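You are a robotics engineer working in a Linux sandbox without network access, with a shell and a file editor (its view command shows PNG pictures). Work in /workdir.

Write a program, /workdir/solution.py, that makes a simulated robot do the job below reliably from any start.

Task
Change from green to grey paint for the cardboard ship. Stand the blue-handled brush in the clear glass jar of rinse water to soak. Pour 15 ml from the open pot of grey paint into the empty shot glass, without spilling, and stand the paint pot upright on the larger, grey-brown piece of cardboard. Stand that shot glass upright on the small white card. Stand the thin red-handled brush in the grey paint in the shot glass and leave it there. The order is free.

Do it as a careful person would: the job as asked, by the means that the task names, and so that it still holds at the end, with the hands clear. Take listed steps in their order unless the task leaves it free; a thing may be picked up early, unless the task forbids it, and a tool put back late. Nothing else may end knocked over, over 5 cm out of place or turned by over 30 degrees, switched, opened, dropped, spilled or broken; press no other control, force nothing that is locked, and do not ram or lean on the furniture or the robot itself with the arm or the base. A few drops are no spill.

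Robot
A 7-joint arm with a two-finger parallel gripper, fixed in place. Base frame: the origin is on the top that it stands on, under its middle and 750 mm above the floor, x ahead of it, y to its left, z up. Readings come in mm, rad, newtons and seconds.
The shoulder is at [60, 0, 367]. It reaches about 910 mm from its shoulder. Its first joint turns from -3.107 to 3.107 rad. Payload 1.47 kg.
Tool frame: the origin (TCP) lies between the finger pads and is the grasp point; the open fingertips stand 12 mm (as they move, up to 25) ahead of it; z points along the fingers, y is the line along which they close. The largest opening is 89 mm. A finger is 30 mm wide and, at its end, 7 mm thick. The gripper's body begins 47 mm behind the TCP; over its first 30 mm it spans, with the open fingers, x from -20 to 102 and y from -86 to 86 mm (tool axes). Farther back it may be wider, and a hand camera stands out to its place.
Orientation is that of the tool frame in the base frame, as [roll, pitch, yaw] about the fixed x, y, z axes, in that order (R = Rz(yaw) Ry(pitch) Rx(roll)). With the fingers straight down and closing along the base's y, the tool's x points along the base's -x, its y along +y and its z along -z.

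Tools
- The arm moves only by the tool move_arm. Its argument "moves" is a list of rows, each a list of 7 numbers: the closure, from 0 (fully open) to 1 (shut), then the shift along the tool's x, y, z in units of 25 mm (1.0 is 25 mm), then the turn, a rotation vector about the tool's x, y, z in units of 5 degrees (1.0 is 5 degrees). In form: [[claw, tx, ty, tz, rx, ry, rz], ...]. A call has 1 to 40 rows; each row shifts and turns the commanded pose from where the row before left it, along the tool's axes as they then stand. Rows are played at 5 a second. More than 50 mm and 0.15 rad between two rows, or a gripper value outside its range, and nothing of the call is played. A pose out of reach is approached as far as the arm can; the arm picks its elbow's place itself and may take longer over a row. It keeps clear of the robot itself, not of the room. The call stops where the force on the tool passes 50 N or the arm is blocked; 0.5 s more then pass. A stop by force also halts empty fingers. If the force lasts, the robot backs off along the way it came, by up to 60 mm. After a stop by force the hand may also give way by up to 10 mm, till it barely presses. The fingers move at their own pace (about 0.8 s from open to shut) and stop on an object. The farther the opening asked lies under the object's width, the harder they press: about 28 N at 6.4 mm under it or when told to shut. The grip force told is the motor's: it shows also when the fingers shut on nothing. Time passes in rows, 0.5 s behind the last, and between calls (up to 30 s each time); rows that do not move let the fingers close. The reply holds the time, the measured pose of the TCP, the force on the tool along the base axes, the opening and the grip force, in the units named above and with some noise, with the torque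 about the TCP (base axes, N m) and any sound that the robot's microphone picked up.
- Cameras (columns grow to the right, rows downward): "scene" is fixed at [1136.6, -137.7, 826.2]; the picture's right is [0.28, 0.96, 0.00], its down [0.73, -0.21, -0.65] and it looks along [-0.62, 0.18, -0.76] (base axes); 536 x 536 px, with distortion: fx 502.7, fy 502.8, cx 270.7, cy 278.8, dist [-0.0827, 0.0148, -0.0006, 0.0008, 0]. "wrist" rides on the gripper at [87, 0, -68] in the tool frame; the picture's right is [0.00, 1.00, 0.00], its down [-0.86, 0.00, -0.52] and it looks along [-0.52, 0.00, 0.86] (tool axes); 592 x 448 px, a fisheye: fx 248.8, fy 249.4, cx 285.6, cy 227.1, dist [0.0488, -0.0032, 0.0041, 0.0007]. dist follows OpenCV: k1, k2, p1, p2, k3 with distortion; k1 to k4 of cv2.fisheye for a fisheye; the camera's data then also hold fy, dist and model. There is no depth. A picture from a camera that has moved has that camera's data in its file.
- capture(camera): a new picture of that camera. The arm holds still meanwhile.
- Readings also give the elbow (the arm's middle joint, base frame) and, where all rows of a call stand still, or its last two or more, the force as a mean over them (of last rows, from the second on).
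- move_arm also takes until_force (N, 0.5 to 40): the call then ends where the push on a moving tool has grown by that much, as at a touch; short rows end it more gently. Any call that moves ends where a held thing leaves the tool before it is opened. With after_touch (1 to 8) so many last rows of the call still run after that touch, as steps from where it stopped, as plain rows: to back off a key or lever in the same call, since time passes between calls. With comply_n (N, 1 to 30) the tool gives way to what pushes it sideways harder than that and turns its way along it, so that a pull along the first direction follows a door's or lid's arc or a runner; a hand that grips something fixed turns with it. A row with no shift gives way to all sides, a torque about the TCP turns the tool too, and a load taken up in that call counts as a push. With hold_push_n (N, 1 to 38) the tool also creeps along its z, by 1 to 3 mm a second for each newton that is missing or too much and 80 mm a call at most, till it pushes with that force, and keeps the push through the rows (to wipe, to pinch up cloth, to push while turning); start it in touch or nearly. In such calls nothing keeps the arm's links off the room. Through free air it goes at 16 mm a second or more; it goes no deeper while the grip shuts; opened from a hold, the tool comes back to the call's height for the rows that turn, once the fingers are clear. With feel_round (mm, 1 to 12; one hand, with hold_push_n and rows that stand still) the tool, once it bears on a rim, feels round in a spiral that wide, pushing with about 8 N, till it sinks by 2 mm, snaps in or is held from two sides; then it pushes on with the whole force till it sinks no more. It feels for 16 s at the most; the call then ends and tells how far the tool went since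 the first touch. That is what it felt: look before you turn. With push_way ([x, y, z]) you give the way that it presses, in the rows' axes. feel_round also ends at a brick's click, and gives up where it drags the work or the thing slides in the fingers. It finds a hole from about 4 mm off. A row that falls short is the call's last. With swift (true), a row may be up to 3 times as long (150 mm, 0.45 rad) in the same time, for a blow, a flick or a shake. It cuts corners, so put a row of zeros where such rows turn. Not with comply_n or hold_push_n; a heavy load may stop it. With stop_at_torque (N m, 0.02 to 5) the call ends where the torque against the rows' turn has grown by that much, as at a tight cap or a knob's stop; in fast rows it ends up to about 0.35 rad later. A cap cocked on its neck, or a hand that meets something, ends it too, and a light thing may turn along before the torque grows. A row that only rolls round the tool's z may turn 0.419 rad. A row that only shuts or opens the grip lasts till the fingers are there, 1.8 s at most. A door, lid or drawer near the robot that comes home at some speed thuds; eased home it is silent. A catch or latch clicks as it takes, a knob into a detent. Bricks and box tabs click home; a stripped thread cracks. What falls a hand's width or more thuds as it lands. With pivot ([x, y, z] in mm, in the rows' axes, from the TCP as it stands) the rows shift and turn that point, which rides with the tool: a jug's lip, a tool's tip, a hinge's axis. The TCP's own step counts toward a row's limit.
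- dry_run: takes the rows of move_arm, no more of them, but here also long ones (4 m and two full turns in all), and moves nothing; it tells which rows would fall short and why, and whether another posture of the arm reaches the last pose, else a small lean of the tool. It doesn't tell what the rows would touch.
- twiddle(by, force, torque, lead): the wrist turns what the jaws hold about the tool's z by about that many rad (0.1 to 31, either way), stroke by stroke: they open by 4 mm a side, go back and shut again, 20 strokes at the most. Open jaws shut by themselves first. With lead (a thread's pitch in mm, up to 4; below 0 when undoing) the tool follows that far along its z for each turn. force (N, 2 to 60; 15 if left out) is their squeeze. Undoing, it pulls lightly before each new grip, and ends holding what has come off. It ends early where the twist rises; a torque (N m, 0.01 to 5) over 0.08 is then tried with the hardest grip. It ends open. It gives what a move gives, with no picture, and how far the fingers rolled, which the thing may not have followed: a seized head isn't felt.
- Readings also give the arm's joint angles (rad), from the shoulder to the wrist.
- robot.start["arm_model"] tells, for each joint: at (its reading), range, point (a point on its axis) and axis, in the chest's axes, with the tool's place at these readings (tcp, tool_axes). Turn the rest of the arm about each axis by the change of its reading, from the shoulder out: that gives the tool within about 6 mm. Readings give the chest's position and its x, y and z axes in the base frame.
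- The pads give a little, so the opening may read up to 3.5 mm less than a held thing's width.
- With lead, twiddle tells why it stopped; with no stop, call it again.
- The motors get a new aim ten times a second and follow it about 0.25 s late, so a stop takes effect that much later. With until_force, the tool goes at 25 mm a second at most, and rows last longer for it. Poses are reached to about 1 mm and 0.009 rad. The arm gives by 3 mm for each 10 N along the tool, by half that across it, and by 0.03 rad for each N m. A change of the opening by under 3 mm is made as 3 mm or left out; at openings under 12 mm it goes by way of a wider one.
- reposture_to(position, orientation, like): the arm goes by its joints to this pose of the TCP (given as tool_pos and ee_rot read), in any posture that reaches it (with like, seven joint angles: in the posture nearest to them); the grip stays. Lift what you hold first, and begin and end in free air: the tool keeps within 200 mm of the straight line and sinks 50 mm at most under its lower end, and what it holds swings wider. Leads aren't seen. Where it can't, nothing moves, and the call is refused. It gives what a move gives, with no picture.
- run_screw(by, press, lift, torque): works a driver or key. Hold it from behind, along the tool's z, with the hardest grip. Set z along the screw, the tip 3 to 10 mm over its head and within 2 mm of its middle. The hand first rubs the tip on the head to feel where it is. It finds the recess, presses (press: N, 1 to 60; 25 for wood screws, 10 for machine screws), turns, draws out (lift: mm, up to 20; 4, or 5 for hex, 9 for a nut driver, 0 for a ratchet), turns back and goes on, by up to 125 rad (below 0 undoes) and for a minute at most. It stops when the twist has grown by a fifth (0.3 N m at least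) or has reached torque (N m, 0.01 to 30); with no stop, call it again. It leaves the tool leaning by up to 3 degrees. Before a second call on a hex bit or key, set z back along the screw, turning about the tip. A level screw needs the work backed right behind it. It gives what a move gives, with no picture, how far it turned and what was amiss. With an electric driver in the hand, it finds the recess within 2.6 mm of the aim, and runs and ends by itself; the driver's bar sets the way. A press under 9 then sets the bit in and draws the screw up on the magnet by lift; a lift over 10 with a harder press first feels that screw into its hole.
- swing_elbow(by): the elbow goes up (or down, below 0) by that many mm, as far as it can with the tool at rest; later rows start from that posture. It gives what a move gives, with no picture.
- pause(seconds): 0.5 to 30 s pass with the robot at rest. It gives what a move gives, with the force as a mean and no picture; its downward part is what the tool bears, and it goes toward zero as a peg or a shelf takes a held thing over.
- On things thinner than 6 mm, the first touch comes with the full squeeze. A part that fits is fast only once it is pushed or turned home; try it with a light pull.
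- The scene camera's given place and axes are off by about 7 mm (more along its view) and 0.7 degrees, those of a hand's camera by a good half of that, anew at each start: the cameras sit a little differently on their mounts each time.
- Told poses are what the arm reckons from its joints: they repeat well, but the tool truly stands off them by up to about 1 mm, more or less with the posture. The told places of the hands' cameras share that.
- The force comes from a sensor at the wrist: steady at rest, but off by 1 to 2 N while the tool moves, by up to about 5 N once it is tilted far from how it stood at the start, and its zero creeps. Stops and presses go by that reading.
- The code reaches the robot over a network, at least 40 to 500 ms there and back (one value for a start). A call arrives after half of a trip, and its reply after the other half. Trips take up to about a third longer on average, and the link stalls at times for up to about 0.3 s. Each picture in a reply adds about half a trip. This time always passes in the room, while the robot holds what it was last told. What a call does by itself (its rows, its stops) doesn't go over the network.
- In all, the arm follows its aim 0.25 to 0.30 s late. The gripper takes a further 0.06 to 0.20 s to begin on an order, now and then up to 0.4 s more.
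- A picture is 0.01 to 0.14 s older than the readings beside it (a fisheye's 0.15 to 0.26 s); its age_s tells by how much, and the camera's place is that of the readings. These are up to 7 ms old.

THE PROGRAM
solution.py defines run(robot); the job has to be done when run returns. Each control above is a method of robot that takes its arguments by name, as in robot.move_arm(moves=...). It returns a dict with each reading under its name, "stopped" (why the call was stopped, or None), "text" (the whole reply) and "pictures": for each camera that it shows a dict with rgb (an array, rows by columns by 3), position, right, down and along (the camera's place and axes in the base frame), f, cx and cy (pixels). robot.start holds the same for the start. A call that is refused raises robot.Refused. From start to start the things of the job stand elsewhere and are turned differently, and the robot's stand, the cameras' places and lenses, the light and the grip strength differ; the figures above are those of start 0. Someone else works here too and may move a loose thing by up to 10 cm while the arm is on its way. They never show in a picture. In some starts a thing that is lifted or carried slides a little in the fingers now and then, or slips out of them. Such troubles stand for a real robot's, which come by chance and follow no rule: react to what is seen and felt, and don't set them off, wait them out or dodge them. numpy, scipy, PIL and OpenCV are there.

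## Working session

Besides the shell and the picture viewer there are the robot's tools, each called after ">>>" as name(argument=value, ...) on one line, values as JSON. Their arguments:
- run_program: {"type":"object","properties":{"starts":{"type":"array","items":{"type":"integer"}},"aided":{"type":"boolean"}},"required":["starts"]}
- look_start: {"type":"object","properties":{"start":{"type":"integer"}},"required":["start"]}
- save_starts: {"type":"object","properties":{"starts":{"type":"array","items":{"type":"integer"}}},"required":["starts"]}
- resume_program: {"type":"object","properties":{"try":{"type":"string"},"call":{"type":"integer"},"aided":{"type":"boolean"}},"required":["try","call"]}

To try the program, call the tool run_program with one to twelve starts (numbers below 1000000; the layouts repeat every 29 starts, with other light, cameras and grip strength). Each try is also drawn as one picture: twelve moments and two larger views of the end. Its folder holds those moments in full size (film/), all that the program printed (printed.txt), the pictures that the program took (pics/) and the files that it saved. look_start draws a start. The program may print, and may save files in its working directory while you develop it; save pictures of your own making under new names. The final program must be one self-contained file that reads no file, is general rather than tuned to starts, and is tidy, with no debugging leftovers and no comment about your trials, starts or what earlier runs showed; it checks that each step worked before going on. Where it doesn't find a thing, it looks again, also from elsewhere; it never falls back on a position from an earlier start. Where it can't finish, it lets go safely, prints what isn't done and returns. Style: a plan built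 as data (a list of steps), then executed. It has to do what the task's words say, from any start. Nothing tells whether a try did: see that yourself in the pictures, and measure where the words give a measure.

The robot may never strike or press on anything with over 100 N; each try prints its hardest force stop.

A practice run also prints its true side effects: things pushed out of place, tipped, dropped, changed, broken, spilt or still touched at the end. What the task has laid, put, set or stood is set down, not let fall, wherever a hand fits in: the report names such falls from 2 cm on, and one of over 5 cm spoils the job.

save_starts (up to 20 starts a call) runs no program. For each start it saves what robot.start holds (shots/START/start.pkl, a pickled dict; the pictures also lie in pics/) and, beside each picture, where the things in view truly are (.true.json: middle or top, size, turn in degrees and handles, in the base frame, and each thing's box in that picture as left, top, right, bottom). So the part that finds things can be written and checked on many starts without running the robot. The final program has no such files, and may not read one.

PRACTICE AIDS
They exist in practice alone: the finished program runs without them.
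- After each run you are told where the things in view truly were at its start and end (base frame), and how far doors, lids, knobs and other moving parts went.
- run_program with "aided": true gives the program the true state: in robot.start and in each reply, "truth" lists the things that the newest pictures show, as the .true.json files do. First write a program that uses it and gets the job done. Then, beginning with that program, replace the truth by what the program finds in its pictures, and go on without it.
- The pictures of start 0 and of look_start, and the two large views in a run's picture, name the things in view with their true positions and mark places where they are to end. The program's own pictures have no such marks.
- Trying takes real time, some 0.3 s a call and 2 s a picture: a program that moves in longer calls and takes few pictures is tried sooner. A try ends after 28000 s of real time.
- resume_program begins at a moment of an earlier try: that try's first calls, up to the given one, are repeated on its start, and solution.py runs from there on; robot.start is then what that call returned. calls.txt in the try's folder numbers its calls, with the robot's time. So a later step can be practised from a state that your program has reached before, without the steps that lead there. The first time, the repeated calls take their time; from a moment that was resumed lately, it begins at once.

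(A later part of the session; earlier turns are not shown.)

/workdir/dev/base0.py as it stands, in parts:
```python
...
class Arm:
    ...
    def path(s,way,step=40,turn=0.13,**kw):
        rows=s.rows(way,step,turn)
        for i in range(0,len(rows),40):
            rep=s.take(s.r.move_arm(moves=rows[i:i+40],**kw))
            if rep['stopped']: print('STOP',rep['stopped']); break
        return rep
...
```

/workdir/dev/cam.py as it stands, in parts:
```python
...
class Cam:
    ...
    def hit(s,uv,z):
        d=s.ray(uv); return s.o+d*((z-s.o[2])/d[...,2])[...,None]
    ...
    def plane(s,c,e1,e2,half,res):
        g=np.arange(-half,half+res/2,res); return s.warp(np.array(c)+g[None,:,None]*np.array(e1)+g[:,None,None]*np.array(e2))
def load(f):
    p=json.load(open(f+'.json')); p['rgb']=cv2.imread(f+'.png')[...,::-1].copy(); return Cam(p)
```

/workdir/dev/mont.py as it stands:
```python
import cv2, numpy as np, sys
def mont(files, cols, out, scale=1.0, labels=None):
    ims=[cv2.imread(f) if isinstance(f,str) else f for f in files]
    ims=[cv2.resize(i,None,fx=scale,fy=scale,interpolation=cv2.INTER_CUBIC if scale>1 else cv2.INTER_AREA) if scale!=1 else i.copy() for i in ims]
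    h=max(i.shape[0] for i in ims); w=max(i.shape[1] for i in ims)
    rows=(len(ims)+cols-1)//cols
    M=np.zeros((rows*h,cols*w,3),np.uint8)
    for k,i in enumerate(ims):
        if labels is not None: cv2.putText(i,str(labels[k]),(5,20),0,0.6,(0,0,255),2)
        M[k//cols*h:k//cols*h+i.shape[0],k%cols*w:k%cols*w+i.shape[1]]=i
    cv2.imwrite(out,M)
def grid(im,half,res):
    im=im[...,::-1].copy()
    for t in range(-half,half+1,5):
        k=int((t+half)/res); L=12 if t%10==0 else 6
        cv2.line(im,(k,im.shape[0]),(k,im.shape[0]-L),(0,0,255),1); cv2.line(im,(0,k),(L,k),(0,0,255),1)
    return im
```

View /workdir/view/a.png

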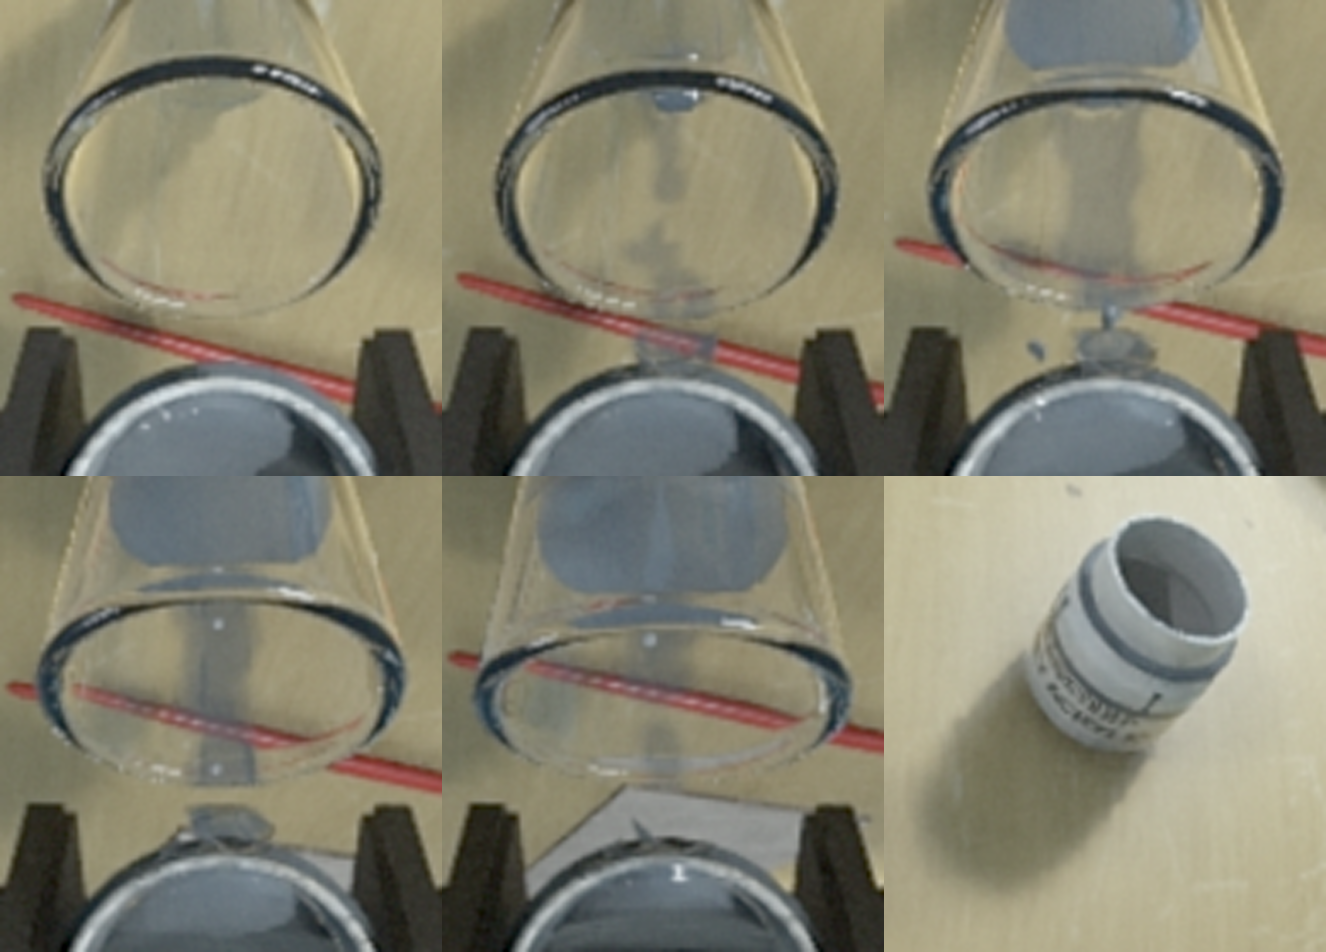

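```bash
cd /workdir; python3 - <<'E'
import sys,pickle; sys.path.insert(0,'dev')
from cam import *; from mont import *
from scipy.spatial.transform import Rotation as Rot
ims=[]
def grid2(im,half,res,st=20):
    im=im[...,::-1].copy()
    for t in range(-half,half+1,st):
        k=int((t+half)/res); 
        ov=im.copy(); col=(0,0,255) if t%100==0 else (0,255,255)
        cv2.line(ov,(k,0),(k,im.shape[0]),col,1); cv2.line(ov,(0,k),(im.shape[1],k),col,1); im=cv2.addWeighted(im,0.7,ov,0.3,0)
    return im
for s,ax in ((16,0),(9,0),(3,1),(0,1)):
    d=pickle.load(open(f'shots/{s}/start.pkl','rb')); c=Cam(d['pictures']['scene']); R=Rot.from_euler('xyz',d['ee_rot']).as_matrix(); p=np.array(d['tool_pos'])
    print(s,R.T@(c.o-p))
    ims.append(grid2(c.plane(p-100*R[:,2],R[:,ax],R[:,2],200,0.8),200,.8))
for s in (7,14):
    d=pickle.load(open(f'shots/{s}/start.pkl','rb')); c=Cam(d['pictures']['scene'])
    ims.append(grid2(c.plane([0,0,100],[0,1,0],[1,0,0],300,1.2),300,1.2))
mont(ims,3,'view/a.png')
# lamp
for s,uv in ((18,(75,15)),(20,(245,545)),(4,(10,290))):
    d=pickle.load(open(f'shots/{s}/start.pkl','rb')); c=Cam(d['pictures']['scene']); print(s,c.o,[np.round(c.hit(np.array(uv,float),z)) for z in (550,600,650,700)])
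E
```

```text
16 [ 184.57790282  637.8111242  -540.94023481]
9 [-366.75668284  875.23594136 -531.318805  ]
3 [-1050.40128976    75.78008755  -312.02108711]
0 [-733.07389689 -485.59684738 -444.91228744]
18 [616.1 226.6 839.7] [array([  483., -1177.,   550.]), array([ 506., -935.,  600.]), array([ 529., -693.,  650.]), array([ 552., -450.,  700.])]
20 [1122.4 -331.7  832.4] [array([1046., -312.,  550.]), array([1060., -316.,  600.]), array([1073., -319.,  650.]), array([1087., -323.,  700.])]
4 [1515.9 -112.7 1016.6] [array([1033., -320.,  550.]), array([1085., -298.,  600.]), array([1137., -276.,  650.]), array([1188., -254.,  700.])]
```

View /workdir/view/a.png

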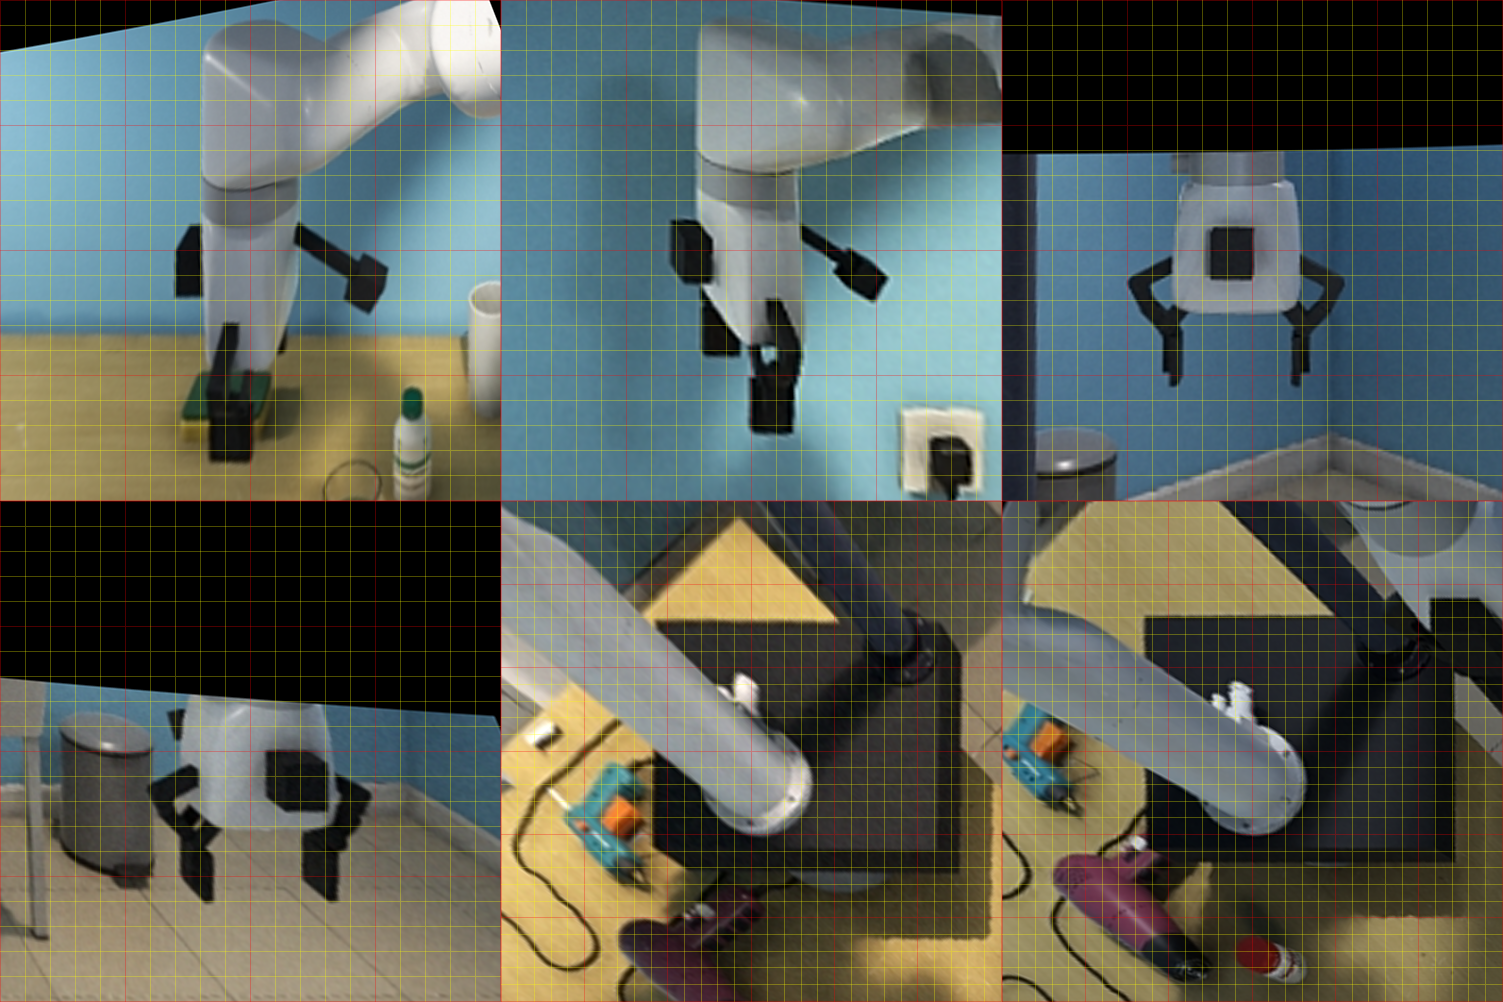

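```bash
cd /workdir; cat > dev/t_wood.py <<'E'
import sys,pickle; sys.path.insert(0,'dev')
from cam import *; from mont import *
def yellow(rgb):
    L=np.log(cv2.GaussianBlur(rgb.astype(np.float32),(0,0),0.8)+8)
    return L[...,0]-L[...,1], L[...,1]-L[...,2], L[...,1]
ims=[]
for s in (2,6,10,11,14,18,20,22,25,35):
    d=pickle.load(open(f'shots/{s}/start.pkl','rb'))
    for cam in ('scene','wrist'):
        rgb=d['pictures'][cam]['rgb']; u,v,l=yellow(rgb)
        y=v-0.6*np.abs(u-0.1)
        m=(y>0.25)&(l>3.5); top=np.percentile(y[m],60)
        print(s,cam,np.round([top,np.median(u[m]),np.median(v[m])],2),end=';')
        vis=cv2.applyColorMap(np.uint8(np.clip(y/top*200,0,255)),cv2.COLORMAP_TURBO)
        ims.append(cv2.resize(vis,(330,300)))
mont(ims,5,'view/a.png')
E
python3 dev/t_wood.py
```

```text
2 scene [0.4  0.13 0.41];2 wrist [0.37 0.12 0.37];6 scene [0.36 0.09 0.35];6 wrist [0.34 0.11 0.34];10 scene [0.34 0.17 0.37];10 wrist [0.34 0.11 0.34];11 scene [0.36 0.22 0.43];11 wrist [0.36 0.12 0.36];14 scene [0.35 0.08 0.36];14 wrist [0.32 0.05 0.34];18 scene [0.39 0.1  0.39];18 wrist [0.38 0.11 0.39];20 scene [0.37 0.08 0.37];20 wrist [0.34 0.08 0.35];22 scene [0.32 0.08 0.32];22 wrist [0.34 0.11 0.34];25 scene [0.37 0.13 0.38];25 wrist [0.38 0.14 0.4 ];35 scene [0.33 0.09 0.34];35 wrist [0.39 0.11 0.39];
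```

View /workdir/view/a.png

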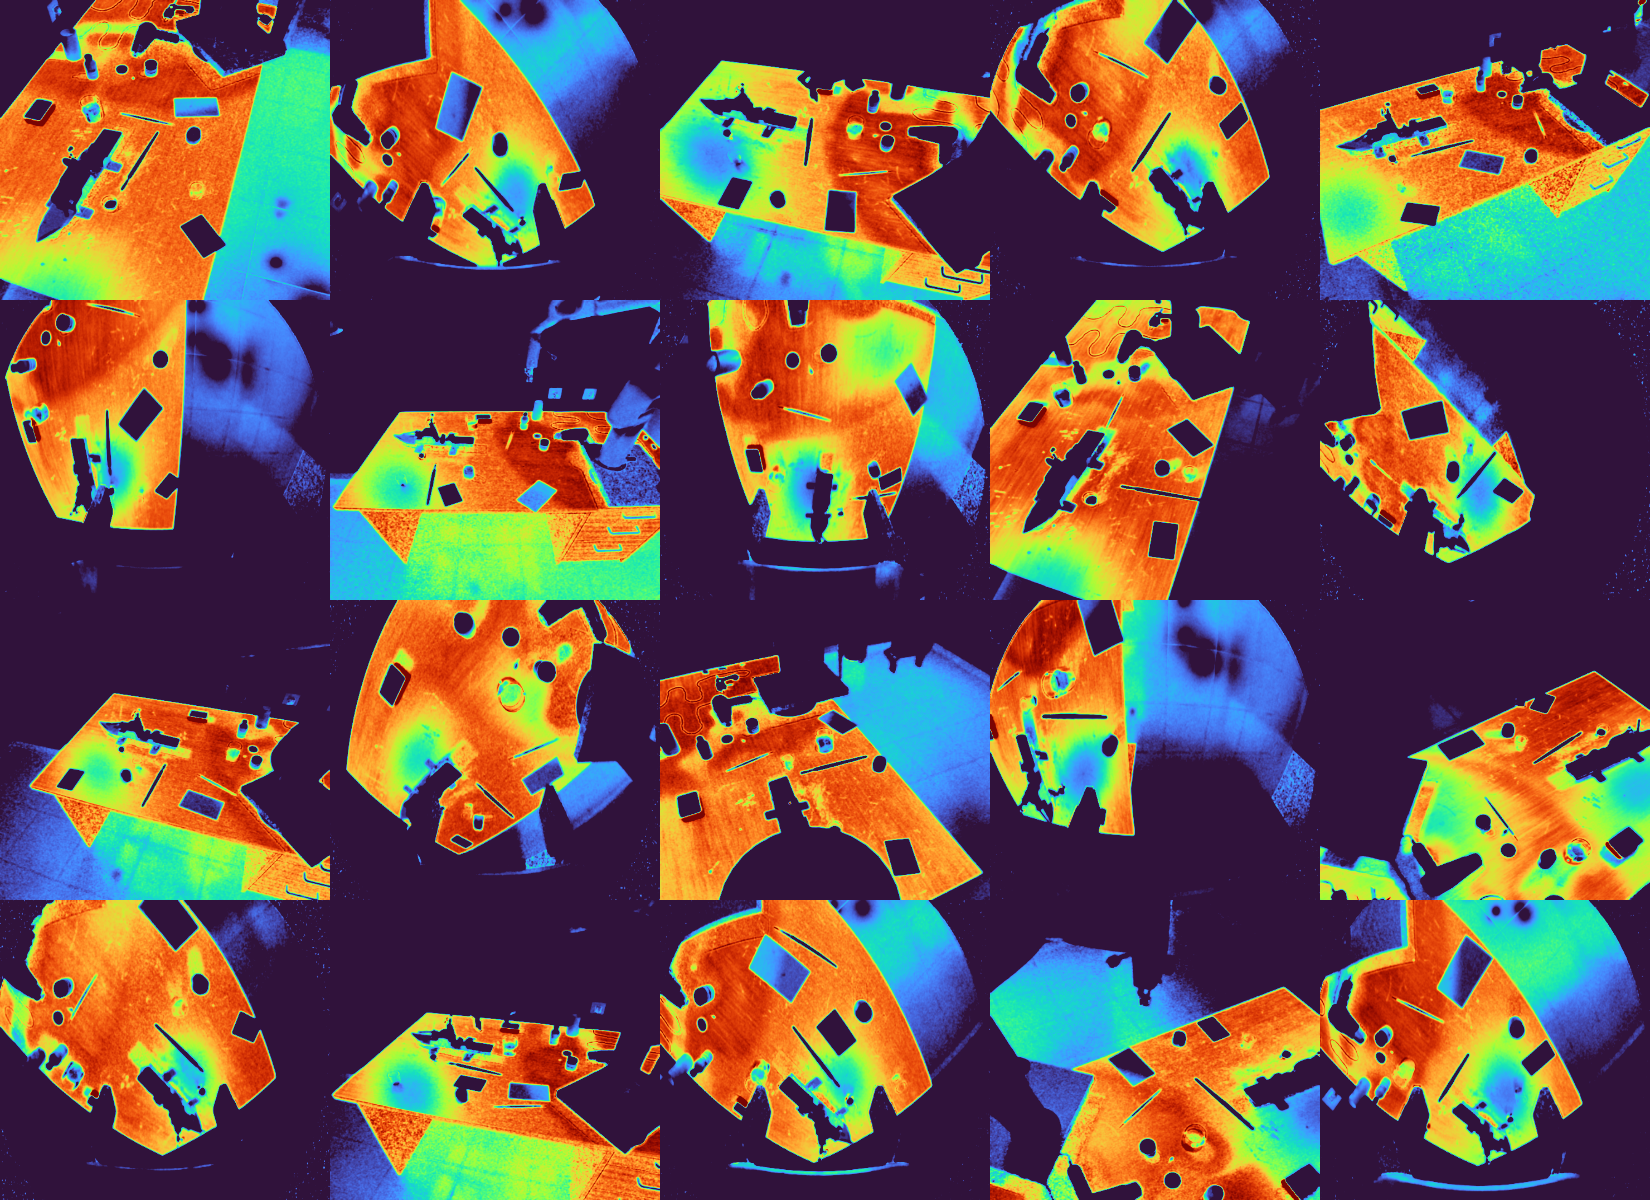

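```bash
cd /workdir; mkdir -p dev/parts; cat > dev/parts/10_geometry.py <<'E'
# ---------------------------------------------------------------- geometry

def unit(v):
    return v / np.linalg.norm(v, axis=-1, keepdims=True)


def turn(vector):
    """Rotation matrices of rotation vectors."""
    vector = np.asarray(vector, float)
    return Rotation.from_rotvec(vector.reshape(-1, 3)).as_matrix().reshape(vector.shape + (3,))


def turn_between(a, b):
    """Rotation vectors, in base axes, that take the orientations a to b."""
    m = b @ np.swapaxes(a, -1, -2)
    return Rotation.from_matrix(m.reshape(-1, 3, 3)).as_rotvec().reshape(m.shape[:-1])


def wrap(angle):
    return (angle + np.pi) % (2 * np.pi) - np.pi


def level(heading):
    """Horizontal unit vectors."""
    heading = np.asarray(heading, float)
    return np.stack([np.cos(heading), np.sin(heading), np.zeros_like(heading)], -1)


def at(xy, z):
    return np.array([xy[0], xy[1], z], float)


def bearing(p):
    """Direction of a place as seen from the shoulder."""
    return np.arctan2(p[..., 1] - SHOULDER[1], p[..., 0] - SHOULDER[0])


def span(p):
    """Horizontal distance of a place from the shoulder."""
    return np.hypot(p[..., 0] - SHOULDER[0], p[..., 1] - SHOULDER[1])


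def polar(radius, heading, z):
    return at(SHOULDER, z) + np.asarray(radius)[..., None] * level(heading)


def facing(heading, pitch):
    """Tool orientation that points along heading, pitch below level, with the camera on top."""
    heading, pitch = np.broadcast_arrays(np.asarray(heading, float), np.asarray(pitch, float))
    s, c = np.sin(pitch)[..., None], np.cos(pitch)[..., None]
    x, z = s * level(heading) + c * UP, c * level(heading) - s * UP
    return np.stack([x, np.cross(z, x), z], -1)


E
cat > dev/parts/20_view.py <<'E'
# ---------------------------------------------------------------- pictures

class View:
    """A picture together with the camera that took it."""

    def __init__(self, picture, shift=(0, 0, 0)):
        self.rgb = np.asarray(picture["rgb"], np.float32)
        u, _, v = np.linalg.svd(np.array([picture["right"], picture["down"], picture["along"]], float))
        self.axes = u @ v
        self.place = np.array(picture["position"], float) + np.asarray(shift, float) @ self.axes
        self.focus = np.array([picture["f"], picture.get("fy", picture["f"])])
        self.middle = np.array([picture["cx"], picture["cy"]])
        self.fisheye = picture.get("model") == "fisheye"
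        self.dist = np.array(picture.get("dist", np.zeros(5)), float)
        self.clear = np.ones(self.rgb.shape[:2], np.float32)
        self.log = np.log(cv2.GaussianBlur(self.rgb, (0, 0), 0.7) + 8)
        red, green, blue = np.moveaxis(self.log, -1, 0)
        yellow = green - blue - 0.6 * np.abs(red - green - 0.1)
        sample = yellow[(yellow > 0.22) & (green > 3.5)]
        self.wood = yellow / (np.percentile(sample, 60) if sample.size > 500 else 0.36)

    def project(self, points):
        q = (np.asarray(points, float) - self.place) @ self.axes.T
        k = self.dist
        if self.fisheye:
            r = np.hypot(q[..., 0], q[..., 1]) + 1e-9
            t = np.arctan2(r, q[..., 2])
            t2 = t * t
            xy = q[..., :2] * (t * (1 + t2 * (k[0] + t2 * (k[1] + t2 * (k[2] + t2 * k[3])))) / r)[..., None]
            xy[t > 1.12] = -9
        else:
            depth = np.maximum(q[..., 2], 1.0)
            x, y = q[..., 0] / depth, q[..., 1] / depth
            r2 = x * x + y * y
            gain = 1 + r2 * (k[0] + r2 * (k[1] + r2 * k[4]))
            xy = np.stack([x * gain + 2 * k[2] * x * y + k[3] * (r2 + 2 * x * x),
                           y * gain + k[2] * (r2 + 2 * y * y) + 2 * k[3] * x * y], -1)
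            xy[r2 > 1.3] = -9
        return xy * self.focus + self.middle

    def read(self, points, *layers):
        """The layers' values at points in space, followed by where those points are in sight."""
        uv = self.project(points).astype(np.float32)
        shape, count = uv.shape[:-1], uv.size // 2
        flat = np.resize(uv, (-(-count // 1024), 1024, 2))
        values = []
        for layer in layers + (self.clear,):
            taken = cv2.remap(layer, flat, None, cv2.INTER_LINEAR)
            values.append(taken.reshape((-1,) + layer.shape[2:])[:count].reshape(shape + layer.shape[2:]))
        return (*values[:-1], values[-1] > 0.99)


def lattice(centre, half, step, z):
    """A square of points at one height; rows run along x and columns along y."""
    ticks = np.arange(-half, half + step / 2, step)
    x, y = np.meshgrid(centre[0] + ticks, centre[1] + ticks, indexing="ij")
    return np.stack([x, y, np.full_like(x, z)], -1)


E
cat > dev/head.py <<'E'
import cv2
import numpy as np
from scipy import ndimage, optimize
from scipy.spatial.transform import Rotation
DEG = np.pi / 180
UP = np.array([0.0, 0.0, 1.0])
SHOULDER = np.array([60.0, 0.0, 367.0])
E
cat > dev/deskdir.py <<'E'
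def desk_direction(views):
    ground = lattice(SHOULDER, 960, 12, 0)
    wood = np.zeros(ground.shape[:2], bool)
    for view in views:
        value, seen = view.read(ground, view.wood)
        wood |= ndimage.binary_opening(seen & (value > 0.7), iterations=2)
    labels, count = ndimage.label(wood)
    wood = labels == 1 + np.argmax(np.bincount(labels.ravel())[1:])
    far = ground[wood & (span(ground) > 700) & (span(ground) < 950) & (np.abs(bearing(ground)) < 110 * DEG)]
    return np.mean(np.percentile(bearing(far), [3, 97]))
E
cat dev/head.py dev/parts/10* dev/parts/20* dev/deskdir.py > dev/lib0.py
python3 - <<'E'
import sys,pickle,json; sys.path.insert(0,'dev')
from lib0 import *
for s in range(40):
    d=pickle.load(open(f'shots/{s}/start.pkl','rb'))
    t={x['name']:x for x in json.load(open(f'shots/{s}/pics/000_scene.true.json'))['things']}
    print(s,round(desk_direction([View(p) for p in d['pictures'].values()])/DEG),round(bearing(np.array(t['white name card']['centre']))/DEG),end=' | ')
E
```

```text
0 -18 5 | 1 -11 45 | 2 26 58 | 3 33 57 | 4 -19 6 | 5 30 52 | 6 35 58 | 7 37 48 | 8 -28 8 | 9 -20 -6 | 10 -25 10 | 11 -27 9 | 12 -21 -4 | 13 -20 9 | 14 30 57 | 15 33 51 | 16 -15 5 | 17 -20 -1 | 18 -69 -41 | 19 -21 8 | 20 -42 1 | 21 -21 -1 | 22 28 58 | 23 -19 11 | 24 -17 2 | 25 38 48 | 26 29 57 | 27 -17 7 | 28 29 48 | 29 -22 5 | 30 30 45 | 31 36 58 | 32 30 57 | 33 -21 6 | 34 31 52 | 35 33 58 | 36 35 48 | 37 -21 8 | 38 -21 -6 | 39 -21 10 | 
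```

```bash
cd /workdir; cat > dev/deskdir.py <<'E'
def desk_direction(views):
    """Bearing of the middle of the desk's far part."""
    ground = lattice(SHOULDER, 900, 12, 0)
    wood, sight = np.zeros((2,) + ground.shape[:2])
    for view in views:
        value, seen = view.read(ground, view.wood)
        wood += seen & (value > 0.6)
        sight += seen
    far = (wood > 0.6 * sight) & (span(ground) > 600) & (span(ground) < 900) & (np.abs(bearing(ground)) < 110 * DEG)
    return np.median(bearing(ground[far])) if far.sum() > 50 else 0.0
E
cat dev/head.py dev/parts/10* dev/parts/20* dev/deskdir.py > dev/lib0.py
python3 - <<'E'
import sys,pickle,json; sys.path.insert(0,'dev')
from lib0 import *
for s in range(40):
    d=pickle.load(open(f'shots/{s}/start.pkl','rb'))
    t={x['name']:x for x in json.load(open(f'shots/{s}/pics/000_scene.true.json'))['things']}
    print(s,round(desk_direction([View(p) for p in d['pictures'].values()])/DEG),round(desk_direction([View(d['pictures']['scene'])])/DEG),end=' | ')
E
```

```text
0 -36 -12 | 1 42 33 | 2 15 20 | 3 14 42 | 4 -12 -11 | 5 33 16 | 6 17 21 | 7 16 39 | 8 -38 -32 | 9 -40 -28 | 10 -35 -29 | 11 -36 -16 | 12 -34 -19 | 13 -31 -14 | 14 32 30 | 15 17 43 | 16 -39 -30 | 17 -27 -23 | 18 -85 -68 | 19 -39 -25 | 20 -38 -32 | 21 -33 -25 | 22 43 41 | 23 -41 -32 | 24 -32 -7 | 25 14 31 | 26 14 19 | 27 -40 -32 | 28 17 35 | 29 -31 -11 | 30 13 36 | 31 13 36 | 32 17 35 | 33 -39 -23 | 34 14 37 | 35 18 46 | 36 21 45 | 37 -29 -14 | 38 -35 -30 | 39 -29 -13 | 
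```

```bash
cd /workdir; cat > dev/parts/40_arm.py <<'E'
# ---------------------------------------------------------------- the arm

class Chain:
    """The arm's kinematics, for many postures at once."""

    def __init__(self, start):
        model, axes = start["arm_model"], np.array(start["chest axes"], float).T
        origin = np.array(start["chest position"], float)
        self.zero, self.limits = np.array(model["at"]), np.array(model["range"])
        self.points = np.array(model["point"]) @ axes.T + origin
        self.axes = unit(np.array(model["axis"]) @ axes.T)
        self.cross = np.array([np.cross(np.eye(3), axis) for axis in self.axes])
        self.tcp = axes @ np.array(model["tcp"]) + origin
        self.tool = axes @ np.array(model["tool_axes"]).T

    def forward(self, q):
        """Tool places and orientations, and a point and the direction of each joint's axis."""
        frame, shift = np.tile(np.eye(3), (len(q), 1, 1)), np.zeros((len(q), 3))
        points, axes = [], []
        for point, axis, cross, angle in zip(self.points, self.axes, self.cross, (q - self.zero).T):
            points.append(frame @ point + shift)
            axes.append(frame @ axis)
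            angle = angle[:, None, None]
            frame = frame @ (np.eye(3) + np.sin(angle) * cross + (1 - np.cos(angle)) * (cross @ cross))
            shift = points[-1] - frame @ point
        return frame @ self.tcp + shift, frame @ self.tool, np.stack(points, 1), np.stack(axes, 1)

    def solve(self, p, frame, q=None, rounds=40):
        """Elbow-up joint angles for poses, and the miss of each in mm."""
        if q is None:
            wrist = p - 247 * frame[:, :, 2]
            q = np.tile([0.0, 0.5, 0.0, 1.7, 0.0, 0.8, 0.0], (len(p), 1))
            q[:, 0] = bearing(wrist)
            side = np.cross(UP, level(q[:, 0]))
            q[:, 6] = np.arctan2(-np.sum(side * frame[:, :, 0], 1), -np.sum(side * frame[:, :, 1], 1))
        stiff = np.array([1, 1, 0.02, 1, 1, 1, 1])
        for _ in range(rounds):
            now, now_frame, points, axes = self.forward(q)
            error = np.hstack([(p - now) / 300, turn_between(now_frame, frame)])
            jacobian = np.concatenate([np.cross(axes, now[:, None] - points) / 300, axes], 2)
            weighted = jacobian * stiff[:, None]
            gram = np.swapaxes(jacobian, 1, 2) @ weighted + 4e-4 * np.eye(6)
            change = (weighted @ np.linalg.solve(gram, error[..., None]))[..., 0]
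            change *= np.minimum(1, 0.35 / (np.abs(change).max(1, keepdims=True) + 1e-9))
            q = np.clip(q + change, self.limits[:, 0] + 0.06, self.limits[:, 1] - 0.06)
        return q, 300 * np.linalg.norm(error, axis=1)


class Trouble(Exception):
    """A step did not work; it may be tried again."""


class Arm:
    """Moves the tool through poses given in the base frame, and takes pictures."""

    def __init__(self, robot):
        self.robot, self.chain = robot, Chain(robot.start)
        self.claw, self.lens_shift = 0.0, np.zeros(3)
        self.clear = None
        self.note(robot.start)
        self.aim = self.p, self.frame

    def note(self, reply):
        self.p = np.array(reply["tool_pos"], float)
        self.frame = Rotation.from_euler("xyz", reply["ee_rot"]).as_matrix()
        self.q = np.array(reply["joint angles"], float)
        self.width = reply["gripper_width"]
        self.stopped = reply["stopped"]

    def arrived(self, p, frame):
        """Whether the tool stands at the pose; the next rows start from it if so."""
        there = (not self.stopped and np.linalg.norm(self.p - p) < 3
                 and np.linalg.norm(turn_between(self.frame, frame)) < 0.025)
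        self.aim = (p, frame) if there else (self.p, self.frame)
        return there

    def rows(self, way, step, swing):
        """Rows of move_arm that lead straight from pose to pose, and the pose after each."""
        (p, frame), rows, poses = self.aim, [], []
        for goal, goal_frame in way:
            shift, spin = goal - p, turn_between(frame, goal_frame)
            count = int(max(np.linalg.norm(shift) / step, np.linalg.norm(spin) / swing, 0.01) + 0.999)
            for _ in range(count):
                row = [self.claw, *(shift @ frame / count / 25), *(spin @ frame / count / (5 * DEG))]
                rows.append([float(value) for value in row])
                p, frame = p + shift / count, turn(spin / count) @ frame
                poses.append((p, frame))
        return rows, poses

    def attempt(self, way, step=40, swing=0.12, **options):
        """Goes along the poses; tells whether the last one was reached."""
        rows, poses = self.rows(way, step, swing)
        for first in range(0, len(rows), 40):
            self.note(self.robot.move_arm(moves=rows[first:first + 40], **options))
            if not self.arrived(*poses[min(first + 40, len(rows)) - 1]):
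                return False
        return True

    def follow(self, way, step=40, swing=0.12, **options):
        if not self.attempt(way, step, swing, **options):
            raise Trouble(f"the arm stopped short ({self.stopped or 'out of reach'})")

    def go(self, p, frame=None, **options):
        self.follow([(p, self.aim[1] if frame is None else frame)], **options)

    def can_follow(self, way):
        rows, _ = self.rows(way, 1e4, 2.0)
        return "would fall short" not in self.robot.dry_run(moves=rows)

    def reposture(self, p, frame, like):
        angles = Rotation.from_matrix(frame).as_euler("xyz")
        self.note(self.robot.reposture_to(position=p.tolist(), orientation=angles.tolist(), like=like.tolist()))
        if not self.arrived(p, frame):
            self.go(p, frame)

    def open_to(self, width):
        self.claw = float(np.clip(1 - width / OPENING, 0, 1))
        self.note(self.robot.move_arm(moves=[[self.claw, 0, 0, 0, 0, 0, 0]] * 2))

    def look(self):
        picture = self.robot.capture(camera="wrist")["pictures"]["wrist"]
        view = View(picture, self.lens_shift)
        view.hide_hand(self.p, self.frame, self.width)
        return view


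E
cat >> dev/head.py <<'E'
OPENING = 89.0
E
cat > dev/deskdir.py <<'E'
def desk_sector(views):
    """The bearings between which the far part of the desk lies."""
    bearings = np.arange(-110, 111) * DEG
    ring = polar(np.arange(720, 860, 10.0)[:, None], bearings, 0)
    votes = 0
    for view in views:
        value, seen = view.read(ring, view.wood)
        votes = votes + (seen & (value > 0.7))
    wood = ndimage.binary_opening((votes >= 2).mean(0) > 0.3, iterations=2)
    return bearings[wood][[0, -1]]
E
cat dev/head.py dev/parts/10* dev/parts/20* dev/parts/40* dev/deskdir.py > solution.py; cat >> solution.py <<'E'
import pickle
View.hide_hand=lambda *a:None
def run(robot):
    arm=Arm(robot); log=[]; views=[]
    def snap():
        rep=robot.capture(camera='wrist'); pic=rep['pictures']['wrist']; views.append(View(pic))
        log.append(dict(pic=pic,p=arm.p,R=arm.frame,w=arm.width,truth=rep['truth'],q=arm.q))
    side=1 if bearing(arm.p)>0 else -1
    for k,b in enumerate(side*np.array([76,38,0,-38,-76])*DEG):
        p,F=polar(330,b,330),facing(b,70*DEG)
        if k==0:
            q,e=arm.chain.solve(p[None],F[None]); arm.reposture(p,F,q[0])
        else: arm.go(p,F)
        snap()
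    lo,hi=desk_sector(views); print(round(lo/DEG),round(hi/DEG))
    fr=[0.1,0.5,0.9][::side]
    for r,z,pitch,fs in ((520,310,60,fr),(690,300,55,fr[::-1])):
        for f in fs:
            b=lo+f*(hi-lo); arm.go(polar(r,b,z),facing(b,pitch*DEG)); snap()
    pickle.dump(dict(log=log,start=robot.start),open('log.pkl','wb'))
E
```

```text
(no output)
```

>>> run_program(starts=[1,8], aided=true)

```text
start 1: the program crashed; ended at 1 s after 1 calls; force stops 0; side effects: none; picture: runs/006_start1/film.png
truly, at the start (base frame, mm): flat paint brush middle [492.0, 337.0, 4.0], turned 38.0 degrees; rinse jar middle [560.0, -18.0, 43.0], turned -1.0 degrees; grey paint pot middle [342.0, 287.0, 25.0], turned 153.0 degrees; empty shot glass middle [432.0, 377.0, 25.0], turned -167.0 degrees; cardboard test panel middle [192.0, 314.0, 1.0], turned -76.0 degrees; white name card middle [636.0, 586.0, 1.0], turned -125.0 degrees; round paint brush middle [291.0, 124.0, 3.0], turned 100.0 degrees; green paint bottle cap middle [477.0, -102.0, 100.0], turned -135.0 degrees; green paint bottle middle [477.0, -102.0, 52.0], turned -135.0 degrees; red paint pot cap middle [279.0, -18.0, 48.0], turned -135.0 degrees; brush pot middle [499.0, -251.0, 63.0], turned -135.0 degrees; grey paint pot cap middle [368.0, -85.0, 6.0], turned -135.0 degrees; red paint pot middle [279.0, -18.0, 25.0], turned -135.0 degrees; hair dryer mains plug middle [494.0, -409.0, 130.0], turned -135.0 degrees; sponge middle [707.0, 0.0, 16.0]
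truly, at the end (base frame, mm): flat paint brush middle [492.0, 337.0, 4.0], turned 38.0 degrees; rinse jar middle [560.0, -18.0, 43.0], turned -1.0 degrees; grey paint pot middle [342.0, 287.0, 25.0], turned 153.0 degrees; empty shot glass middle [432.0, 377.0, 25.0], turned -167.0 degrees; cardboard test panel middle [192.0, 314.0, 1.0], turned -76.0 degrees; white name card middle [636.0, 586.0, 1.0], turned -125.0 degrees; round paint brush middle [291.0, 124.0, 3.0], turned 100.0 degrees; green paint bottle cap middle [477.0, -102.0, 100.0], turned -135.0 degrees; green paint bottle middle [477.0, -102.0, 52.0], turned -135.0 degrees; red paint pot cap middle [279.0, -18.0, 48.0], turned -135.0 degrees; brush pot middle [499.0, -251.0, 63.0], turned -135.0 degrees; grey paint pot cap middle [368.0, -85.0, 6.0], turned -135.0 degrees; red paint pot middle [279.0, -18.0, 25.0], turned -135.0 degrees; hair dryer mains plug middle [494.0, -409.0, 130.0], turned -135.0 degrees; sponge middle [707.0, 0.0, 16.0]
Traceback (most recent call last):
  File "solution.py", line 269, in run
    q,e=arm.chain.solve(p[None],F[None]); arm.reposture(p,F,q[0])
                                          ~~~~~~~~~~~~~^^^^^^^^^^
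  File "solution.py", line 233, in reposture
    self.note(self.robot.reposture_to(position=p.tolist(), orientation=angles.tolist(), like=like.tolist()))
              ~~~~~~~~~~~~~~~~~~~~~~~^^^^^^^^^^^^^^^^^^^^^^^^^^^^^^^^^^^^^^^^^^^^^^^^^^^^^^^^^^^^^^^^^^^^^^
Refused: it found no way there; nothing moved

start 8: the program crashed; ended at 0 s after 1 calls; force stops 0; side effects: none; picture: runs/006_start8/film.png
truly, at the start (base frame, mm): flat paint brush middle [537.0, -110.0, 4.0], turned -7.0 degrees; rinse jar middle [311.0, -420.0, 43.0], turned -163.0 degrees; grey paint pot middle [237.0, -9.0, 25.0], turned 21.0 degrees; empty shot glass middle [556.0, 39.0, 25.0], turned -132.0 degrees; cardboard test panel middle [393.0, 109.0, 1.0], turned 32.0 degrees; white name card middle [806.0, 105.0, 1.0], turned 142.0 degrees; round paint brush middle [184.0, -137.0, 3.0], turned 167.0 degrees; red flag middle [662.0, -234.0, 188.0], turned 174.0 degrees; green paint bottle cap middle [215.0, -410.0, 100.0], turned 180.0 degrees; green paint bottle middle [215.0, -410.0, 52.0], turned 180.0 degrees; red paint pot cap middle [135.0, -210.0, 48.0], turned 180.0 degrees; red paint pot middle [135.0, -210.0, 25.0], turned 180.0 degrees; sponge middle [450.0, -500.0, 16.0]; grey paint pot cap middle [150.0, -320.0, 6.0], turned 180.0 degrees; cardboard ship middle [684.0, -235.0, 93.0], turned 174.0 degrees
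truly, at the end (base frame, mm): flat paint brush middle [537.0, -110.0, 4.0], turned -7.0 degrees; rinse jar middle [311.0, -420.0, 43.0], turned -163.0 degrees; grey paint pot middle [237.0, -9.0, 25.0], turned 21.0 degrees; empty shot glass middle [556.0, 39.0, 25.0], turned -132.0 degrees; cardboard test panel middle [393.0, 109.0, 1.0], turned 32.0 degrees; white name card middle [806.0, 105.0, 1.0], turned 142.0 degrees; round paint brush middle [184.0, -137.0, 3.0], turned 167.0 degrees; red flag middle [662.0, -234.0, 188.0], turned 174.0 degrees; green paint bottle cap middle [215.0, -410.0, 100.0], turned 180.0 degrees; green paint bottle middle [215.0, -410.0, 52.0], turned 180.0 degrees; red paint pot cap middle [135.0, -210.0, 48.0], turned 180.0 degrees; red paint pot middle [135.0, -210.0, 25.0], turned 180.0 degrees; sponge middle [450.0, -500.0, 16.0]; grey paint pot cap middle [150.0, -320.0, 6.0], turned 180.0 degrees; cardboard ship middle [684.0, -235.0, 93.0], turned 174.0 degrees
Traceback (most recent call last):
  File "solution.py", line 269, in run
    q,e=arm.chain.solve(p[None],F[None]); arm.reposture(p,F,q[0])
                                          ~~~~~~~~~~~~~^^^^^^^^^^
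  File "solution.py", line 233, in reposture
    self.note(self.robot.reposture_to(position=p.tolist(), orientation=angles.tolist(), like=like.tolist()))
              ~~~~~~~~~~~~~~~~~~~~~~~^^^^^^^^^^^^^^^^^^^^^^^^^^^^^^^^^^^^^^^^^^^^^^^^^^^^^^^^^^^^^^^^^^^^^^
Refused: it found no way there; nothing moved
```

```bash
cd /workdir; python3 - <<'E'
s=open('dev/parts/40_arm.py').read()
a=s.index("    def reposture("); b=s.index("    def open_to(")
s=s[:a]+'''    def joint_way(self, q0, q1):
        """Poses along the straight line between two postures."""
        count = 2 + int(np.abs(q1 - q0).max() / 0.08)
        p, frames, _, _ = self.chain.forward(np.linspace(q0, q1, count + 1)[1:-1])
        return list(zip(p, frames))

    def raise_elbow(self):
        if abs(self.q[2]) > 0.25:
            self.note(self.robot.swing_elbow(by=250))
            self.arrived(*self.aim)

'''+s[b:]
open('dev/parts/40_arm.py','w').write(s)
t=open('solution.py').read(); t=t[t.index("import pickle"):]
t=t.replace("arm.reposture(p,F,q[0])","arm.follow(arm.joint_way(arm.q,q[0])+[(p,F)],step=49,swing=0.148); print(arm.q); arm.raise_elbow(); print(arm.q)")
t=t.replace("    pickle.dump","    print(arm.q)\n    pickle.dump")
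open('dev/survey_run.py','w').write(t)
E
cat dev/head.py dev/parts/10* dev/parts/20* dev/parts/40* dev/deskdir.py dev/survey_run.py > solution.py
```

```text
(no output)
```

>>> run_program(starts=[1,8], aided=true)

```text
start 1: the program crashed; ended at 18 s after 9 calls; force stops 0; side effects: none; picture: runs/007_start1/film.png
truly, at the start (base frame, mm): flat paint brush middle [492.0, 337.0, 4.0], turned 38.0 degrees; rinse jar middle [560.0, -18.0, 43.0], turned -1.0 degrees; grey paint pot middle [342.0, 287.0, 25.0], turned 153.0 degrees; empty shot glass middle [432.0, 377.0, 25.0], turned -167.0 degrees; cardboard test panel middle [192.0, 314.0, 1.0], turned -76.0 degrees; white name card middle [636.0, 586.0, 1.0], turned -125.0 degrees; round paint brush middle [291.0, 124.0, 3.0], turned 100.0 degrees; green paint bottle cap middle [477.0, -102.0, 100.0], turned -135.0 degrees; green paint bottle middle [477.0, -102.0, 52.0], turned -135.0 degrees; red paint pot cap middle [279.0, -18.0, 48.0], turned -135.0 degrees; brush pot middle [499.0, -251.0, 63.0], turned -135.0 degrees; grey paint pot cap middle [368.0, -85.0, 6.0], turned -135.0 degrees; red paint pot middle [279.0, -18.0, 25.0], turned -135.0 degrees; hair dryer mains plug middle [494.0, -409.0, 130.0], turned -135.0 degrees; sponge middle [707.0, 0.0, 16.0]
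truly, at the end (base frame, mm): flat paint brush middle [492.0, 337.0, 4.0], turned 38.0 degrees; rinse jar middle [560.0, -18.0, 43.0], turned -1.0 degrees; grey paint pot middle [342.0, 287.0, 25.0], turned 153.0 degrees; empty shot glass middle [432.0, 377.0, 25.0], turned -167.0 degrees; cardboard test panel middle [192.0, 314.0, 1.0], turned -76.0 degrees; white name card middle [636.0, 586.0, 1.0], turned -125.0 degrees; round paint brush middle [291.0, 124.0, 3.0], turned 100.0 degrees; red paint pot cap middle [279.0, -18.0, 48.0], turned -135.0 degrees; red paint pot middle [279.0, -18.0, 25.0], turned -135.0 degrees; red flag middle [669.0, 338.0, 188.0], turned -140.0 degrees; green paint bottle cap middle [477.0, -102.0, 100.0], turned -135.0 degrees
truly, parts that move: dryer switch slides from 0 (shut) to 22 (open) mm: -0 at the start, -0 to -0 on the way, -0 at the end; glue gun switch slides from 0 (shut) to 12 (open) mm: 0 at the start, 0 to 0 on the way, 0 at the end; glue gun trigger slides from 0 (shut) to 11 (open) mm: -0 at the start, -0 to -0 on the way, -0 at the end; hot glue stick in the gun slides from 0 (shut) to 46 (open) mm: 0 at the start, 0 to 0 on the way, 0 at the end
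[-1.497 -0.789  0.168  2.791  0.18   0.791 -0.133]
[-1.497 -0.789  0.168  2.791  0.18   0.791 -0.133]
Traceback (most recent call last):
  File "solution.py", line 275, in run
    else: arm.go(p,F)
          ~~~~~~^^^^^
  File "solution.py", line 225, in go
    self.follow([(p, self.aim[1] if frame is None else frame)], **options)
    ~~~~~~~~~~~^^^^^^^^^^^^^^^^^^^^^^^^^^^^^^^^^^^^^^^^^^^^^^^^^^^^^^^^^^^
  File "solution.py", line 222, in follow
    raise Trouble(f"the arm stopped short ({self.stopped or 'out of reach'})")
<run_path>.Trouble: the arm stopped short (out of reach)

start 8: the program ran to its end; ended at 32 s after 23 calls; force stops 0; side effects: none; picture: runs/007_start8/film.png
truly, at the start (base frame, mm): flat paint brush middle [537.0, -110.0, 4.0], turned -7.0 degrees; rinse jar middle [311.0, -420.0, 43.0], turned -163.0 degrees; grey paint pot middle [237.0, -9.0, 25.0], turned 21.0 degrees; empty shot glass middle [556.0, 39.0, 25.0], turned -132.0 degrees; cardboard test panel middle [393.0, 109.0, 1.0], turned 32.0 degrees; white name card middle [806.0, 105.0, 1.0], turned 142.0 degrees; round paint brush middle [184.0, -137.0, 3.0], turned 167.0 degrees; red flag middle [662.0, -234.0, 188.0], turned 174.0 degrees; green paint bottle cap middle [215.0, -410.0, 100.0], turned 180.0 degrees; green paint bottle middle [215.0, -410.0, 52.0], turned 180.0 degrees; red paint pot cap middle [135.0, -210.0, 48.0], turned 180.0 degrees; red paint pot middle [135.0, -210.0, 25.0], turned 180.0 degrees; sponge middle [450.0, -500.0, 16.0]; grey paint pot cap middle [150.0, -320.0, 6.0], turned 180.0 degrees; cardboard ship middle [684.0, -235.0, 93.0], turned 174.0 degrees
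truly, at the end (base frame, mm): flat paint brush middle [537.0, -110.0, 4.0], turned -7.0 degrees; rinse jar middle [311.0, -420.0, 43.0], turned -163.0 degrees; grey paint pot middle [237.0, -9.0, 25.0], turned 21.0 degrees; empty shot glass middle [556.0, 39.0, 25.0], turned -132.0 degrees; cardboard test panel middle [393.0, 109.0, 1.0], turned 32.0 degrees; white name card middle [806.0, 105.0, 1.0], turned 142.0 degrees; round paint brush middle [184.0, -137.0, 3.0], turned 167.0 degrees; red flag middle [662.0, -234.0, 188.0], turned 174.0 degrees; shot glass of paint middle [724.0, -129.0, 25.0], turned 180.0 degrees; gun turret middle [768.0, -233.0, 99.0], turned to 45.0 degrees (shut 0.0, open 70.0); cardboard ship middle [684.0, -235.0, 93.0], turned 174.0 degrees
truly, parts that move: gun turret turns from 0 (shut) to 70 (open) degrees: 45 at the start, 45 to 45 on the way, 45 at the end
[-0.815 -0.866 -0.475  2.768 -0.531  0.876  0.408]
[-0.902 -0.836 -0.398  2.775 -0.445  0.845  0.342]
-55 14
[ 0.19   0.433 -0.072  1.812  0.096  0.288 -0.077]
```

```bash
cd /workdir; cat > dev/survey_run.py <<'E'
import pickle
View.hide_hand=lambda *a:None
def run(robot):
    arm=Arm(robot); log=[]; views=[]
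    def snap(p,F):
        q,e=arm.chain.solve(p[None],F[None])
        if not arm.attempt(arm.joint_way(arm.q,q[0])+[(p,F)],step=49,swing=0.148): print('short',arm.p-p,arm.q,arm.stopped)
        arm.raise_elbow()
        rep=robot.capture(camera='wrist'); pic=rep['pictures']['wrist']; views.append(View(pic))
        log.append(dict(pic=pic,p=arm.p,R=arm.frame,w=arm.width,truth=rep['truth'],q=arm.q))
    side=1 if bearing(arm.p)>0 else -1
    for k,b in enumerate(side*np.array([72,36,0,-36,-72])*DEG):
        snap(polar(380,b,310),facing(b,73*DEG))
    lo,hi=desk_sector(views); print(round(lo/DEG),round(hi/DEG))
    fr=[0.15,0.55,0.95][::side]
    for r,z,pitch,fs in ((540,300,62,fr),(700,300,58,fr[::-1])):
        for f in fs:
            b=lo+f*(hi-lo); snap(polar(r,b,z),facing(b,pitch*DEG))
    pickle.dump(dict(log=log,start=robot.start),open('log.pkl','wb'))
E
cat dev/head.py dev/parts/10* dev/parts/20* dev/parts/40* dev/deskdir.py dev/survey_run.py > solution.py
```

```text
(no output)
```

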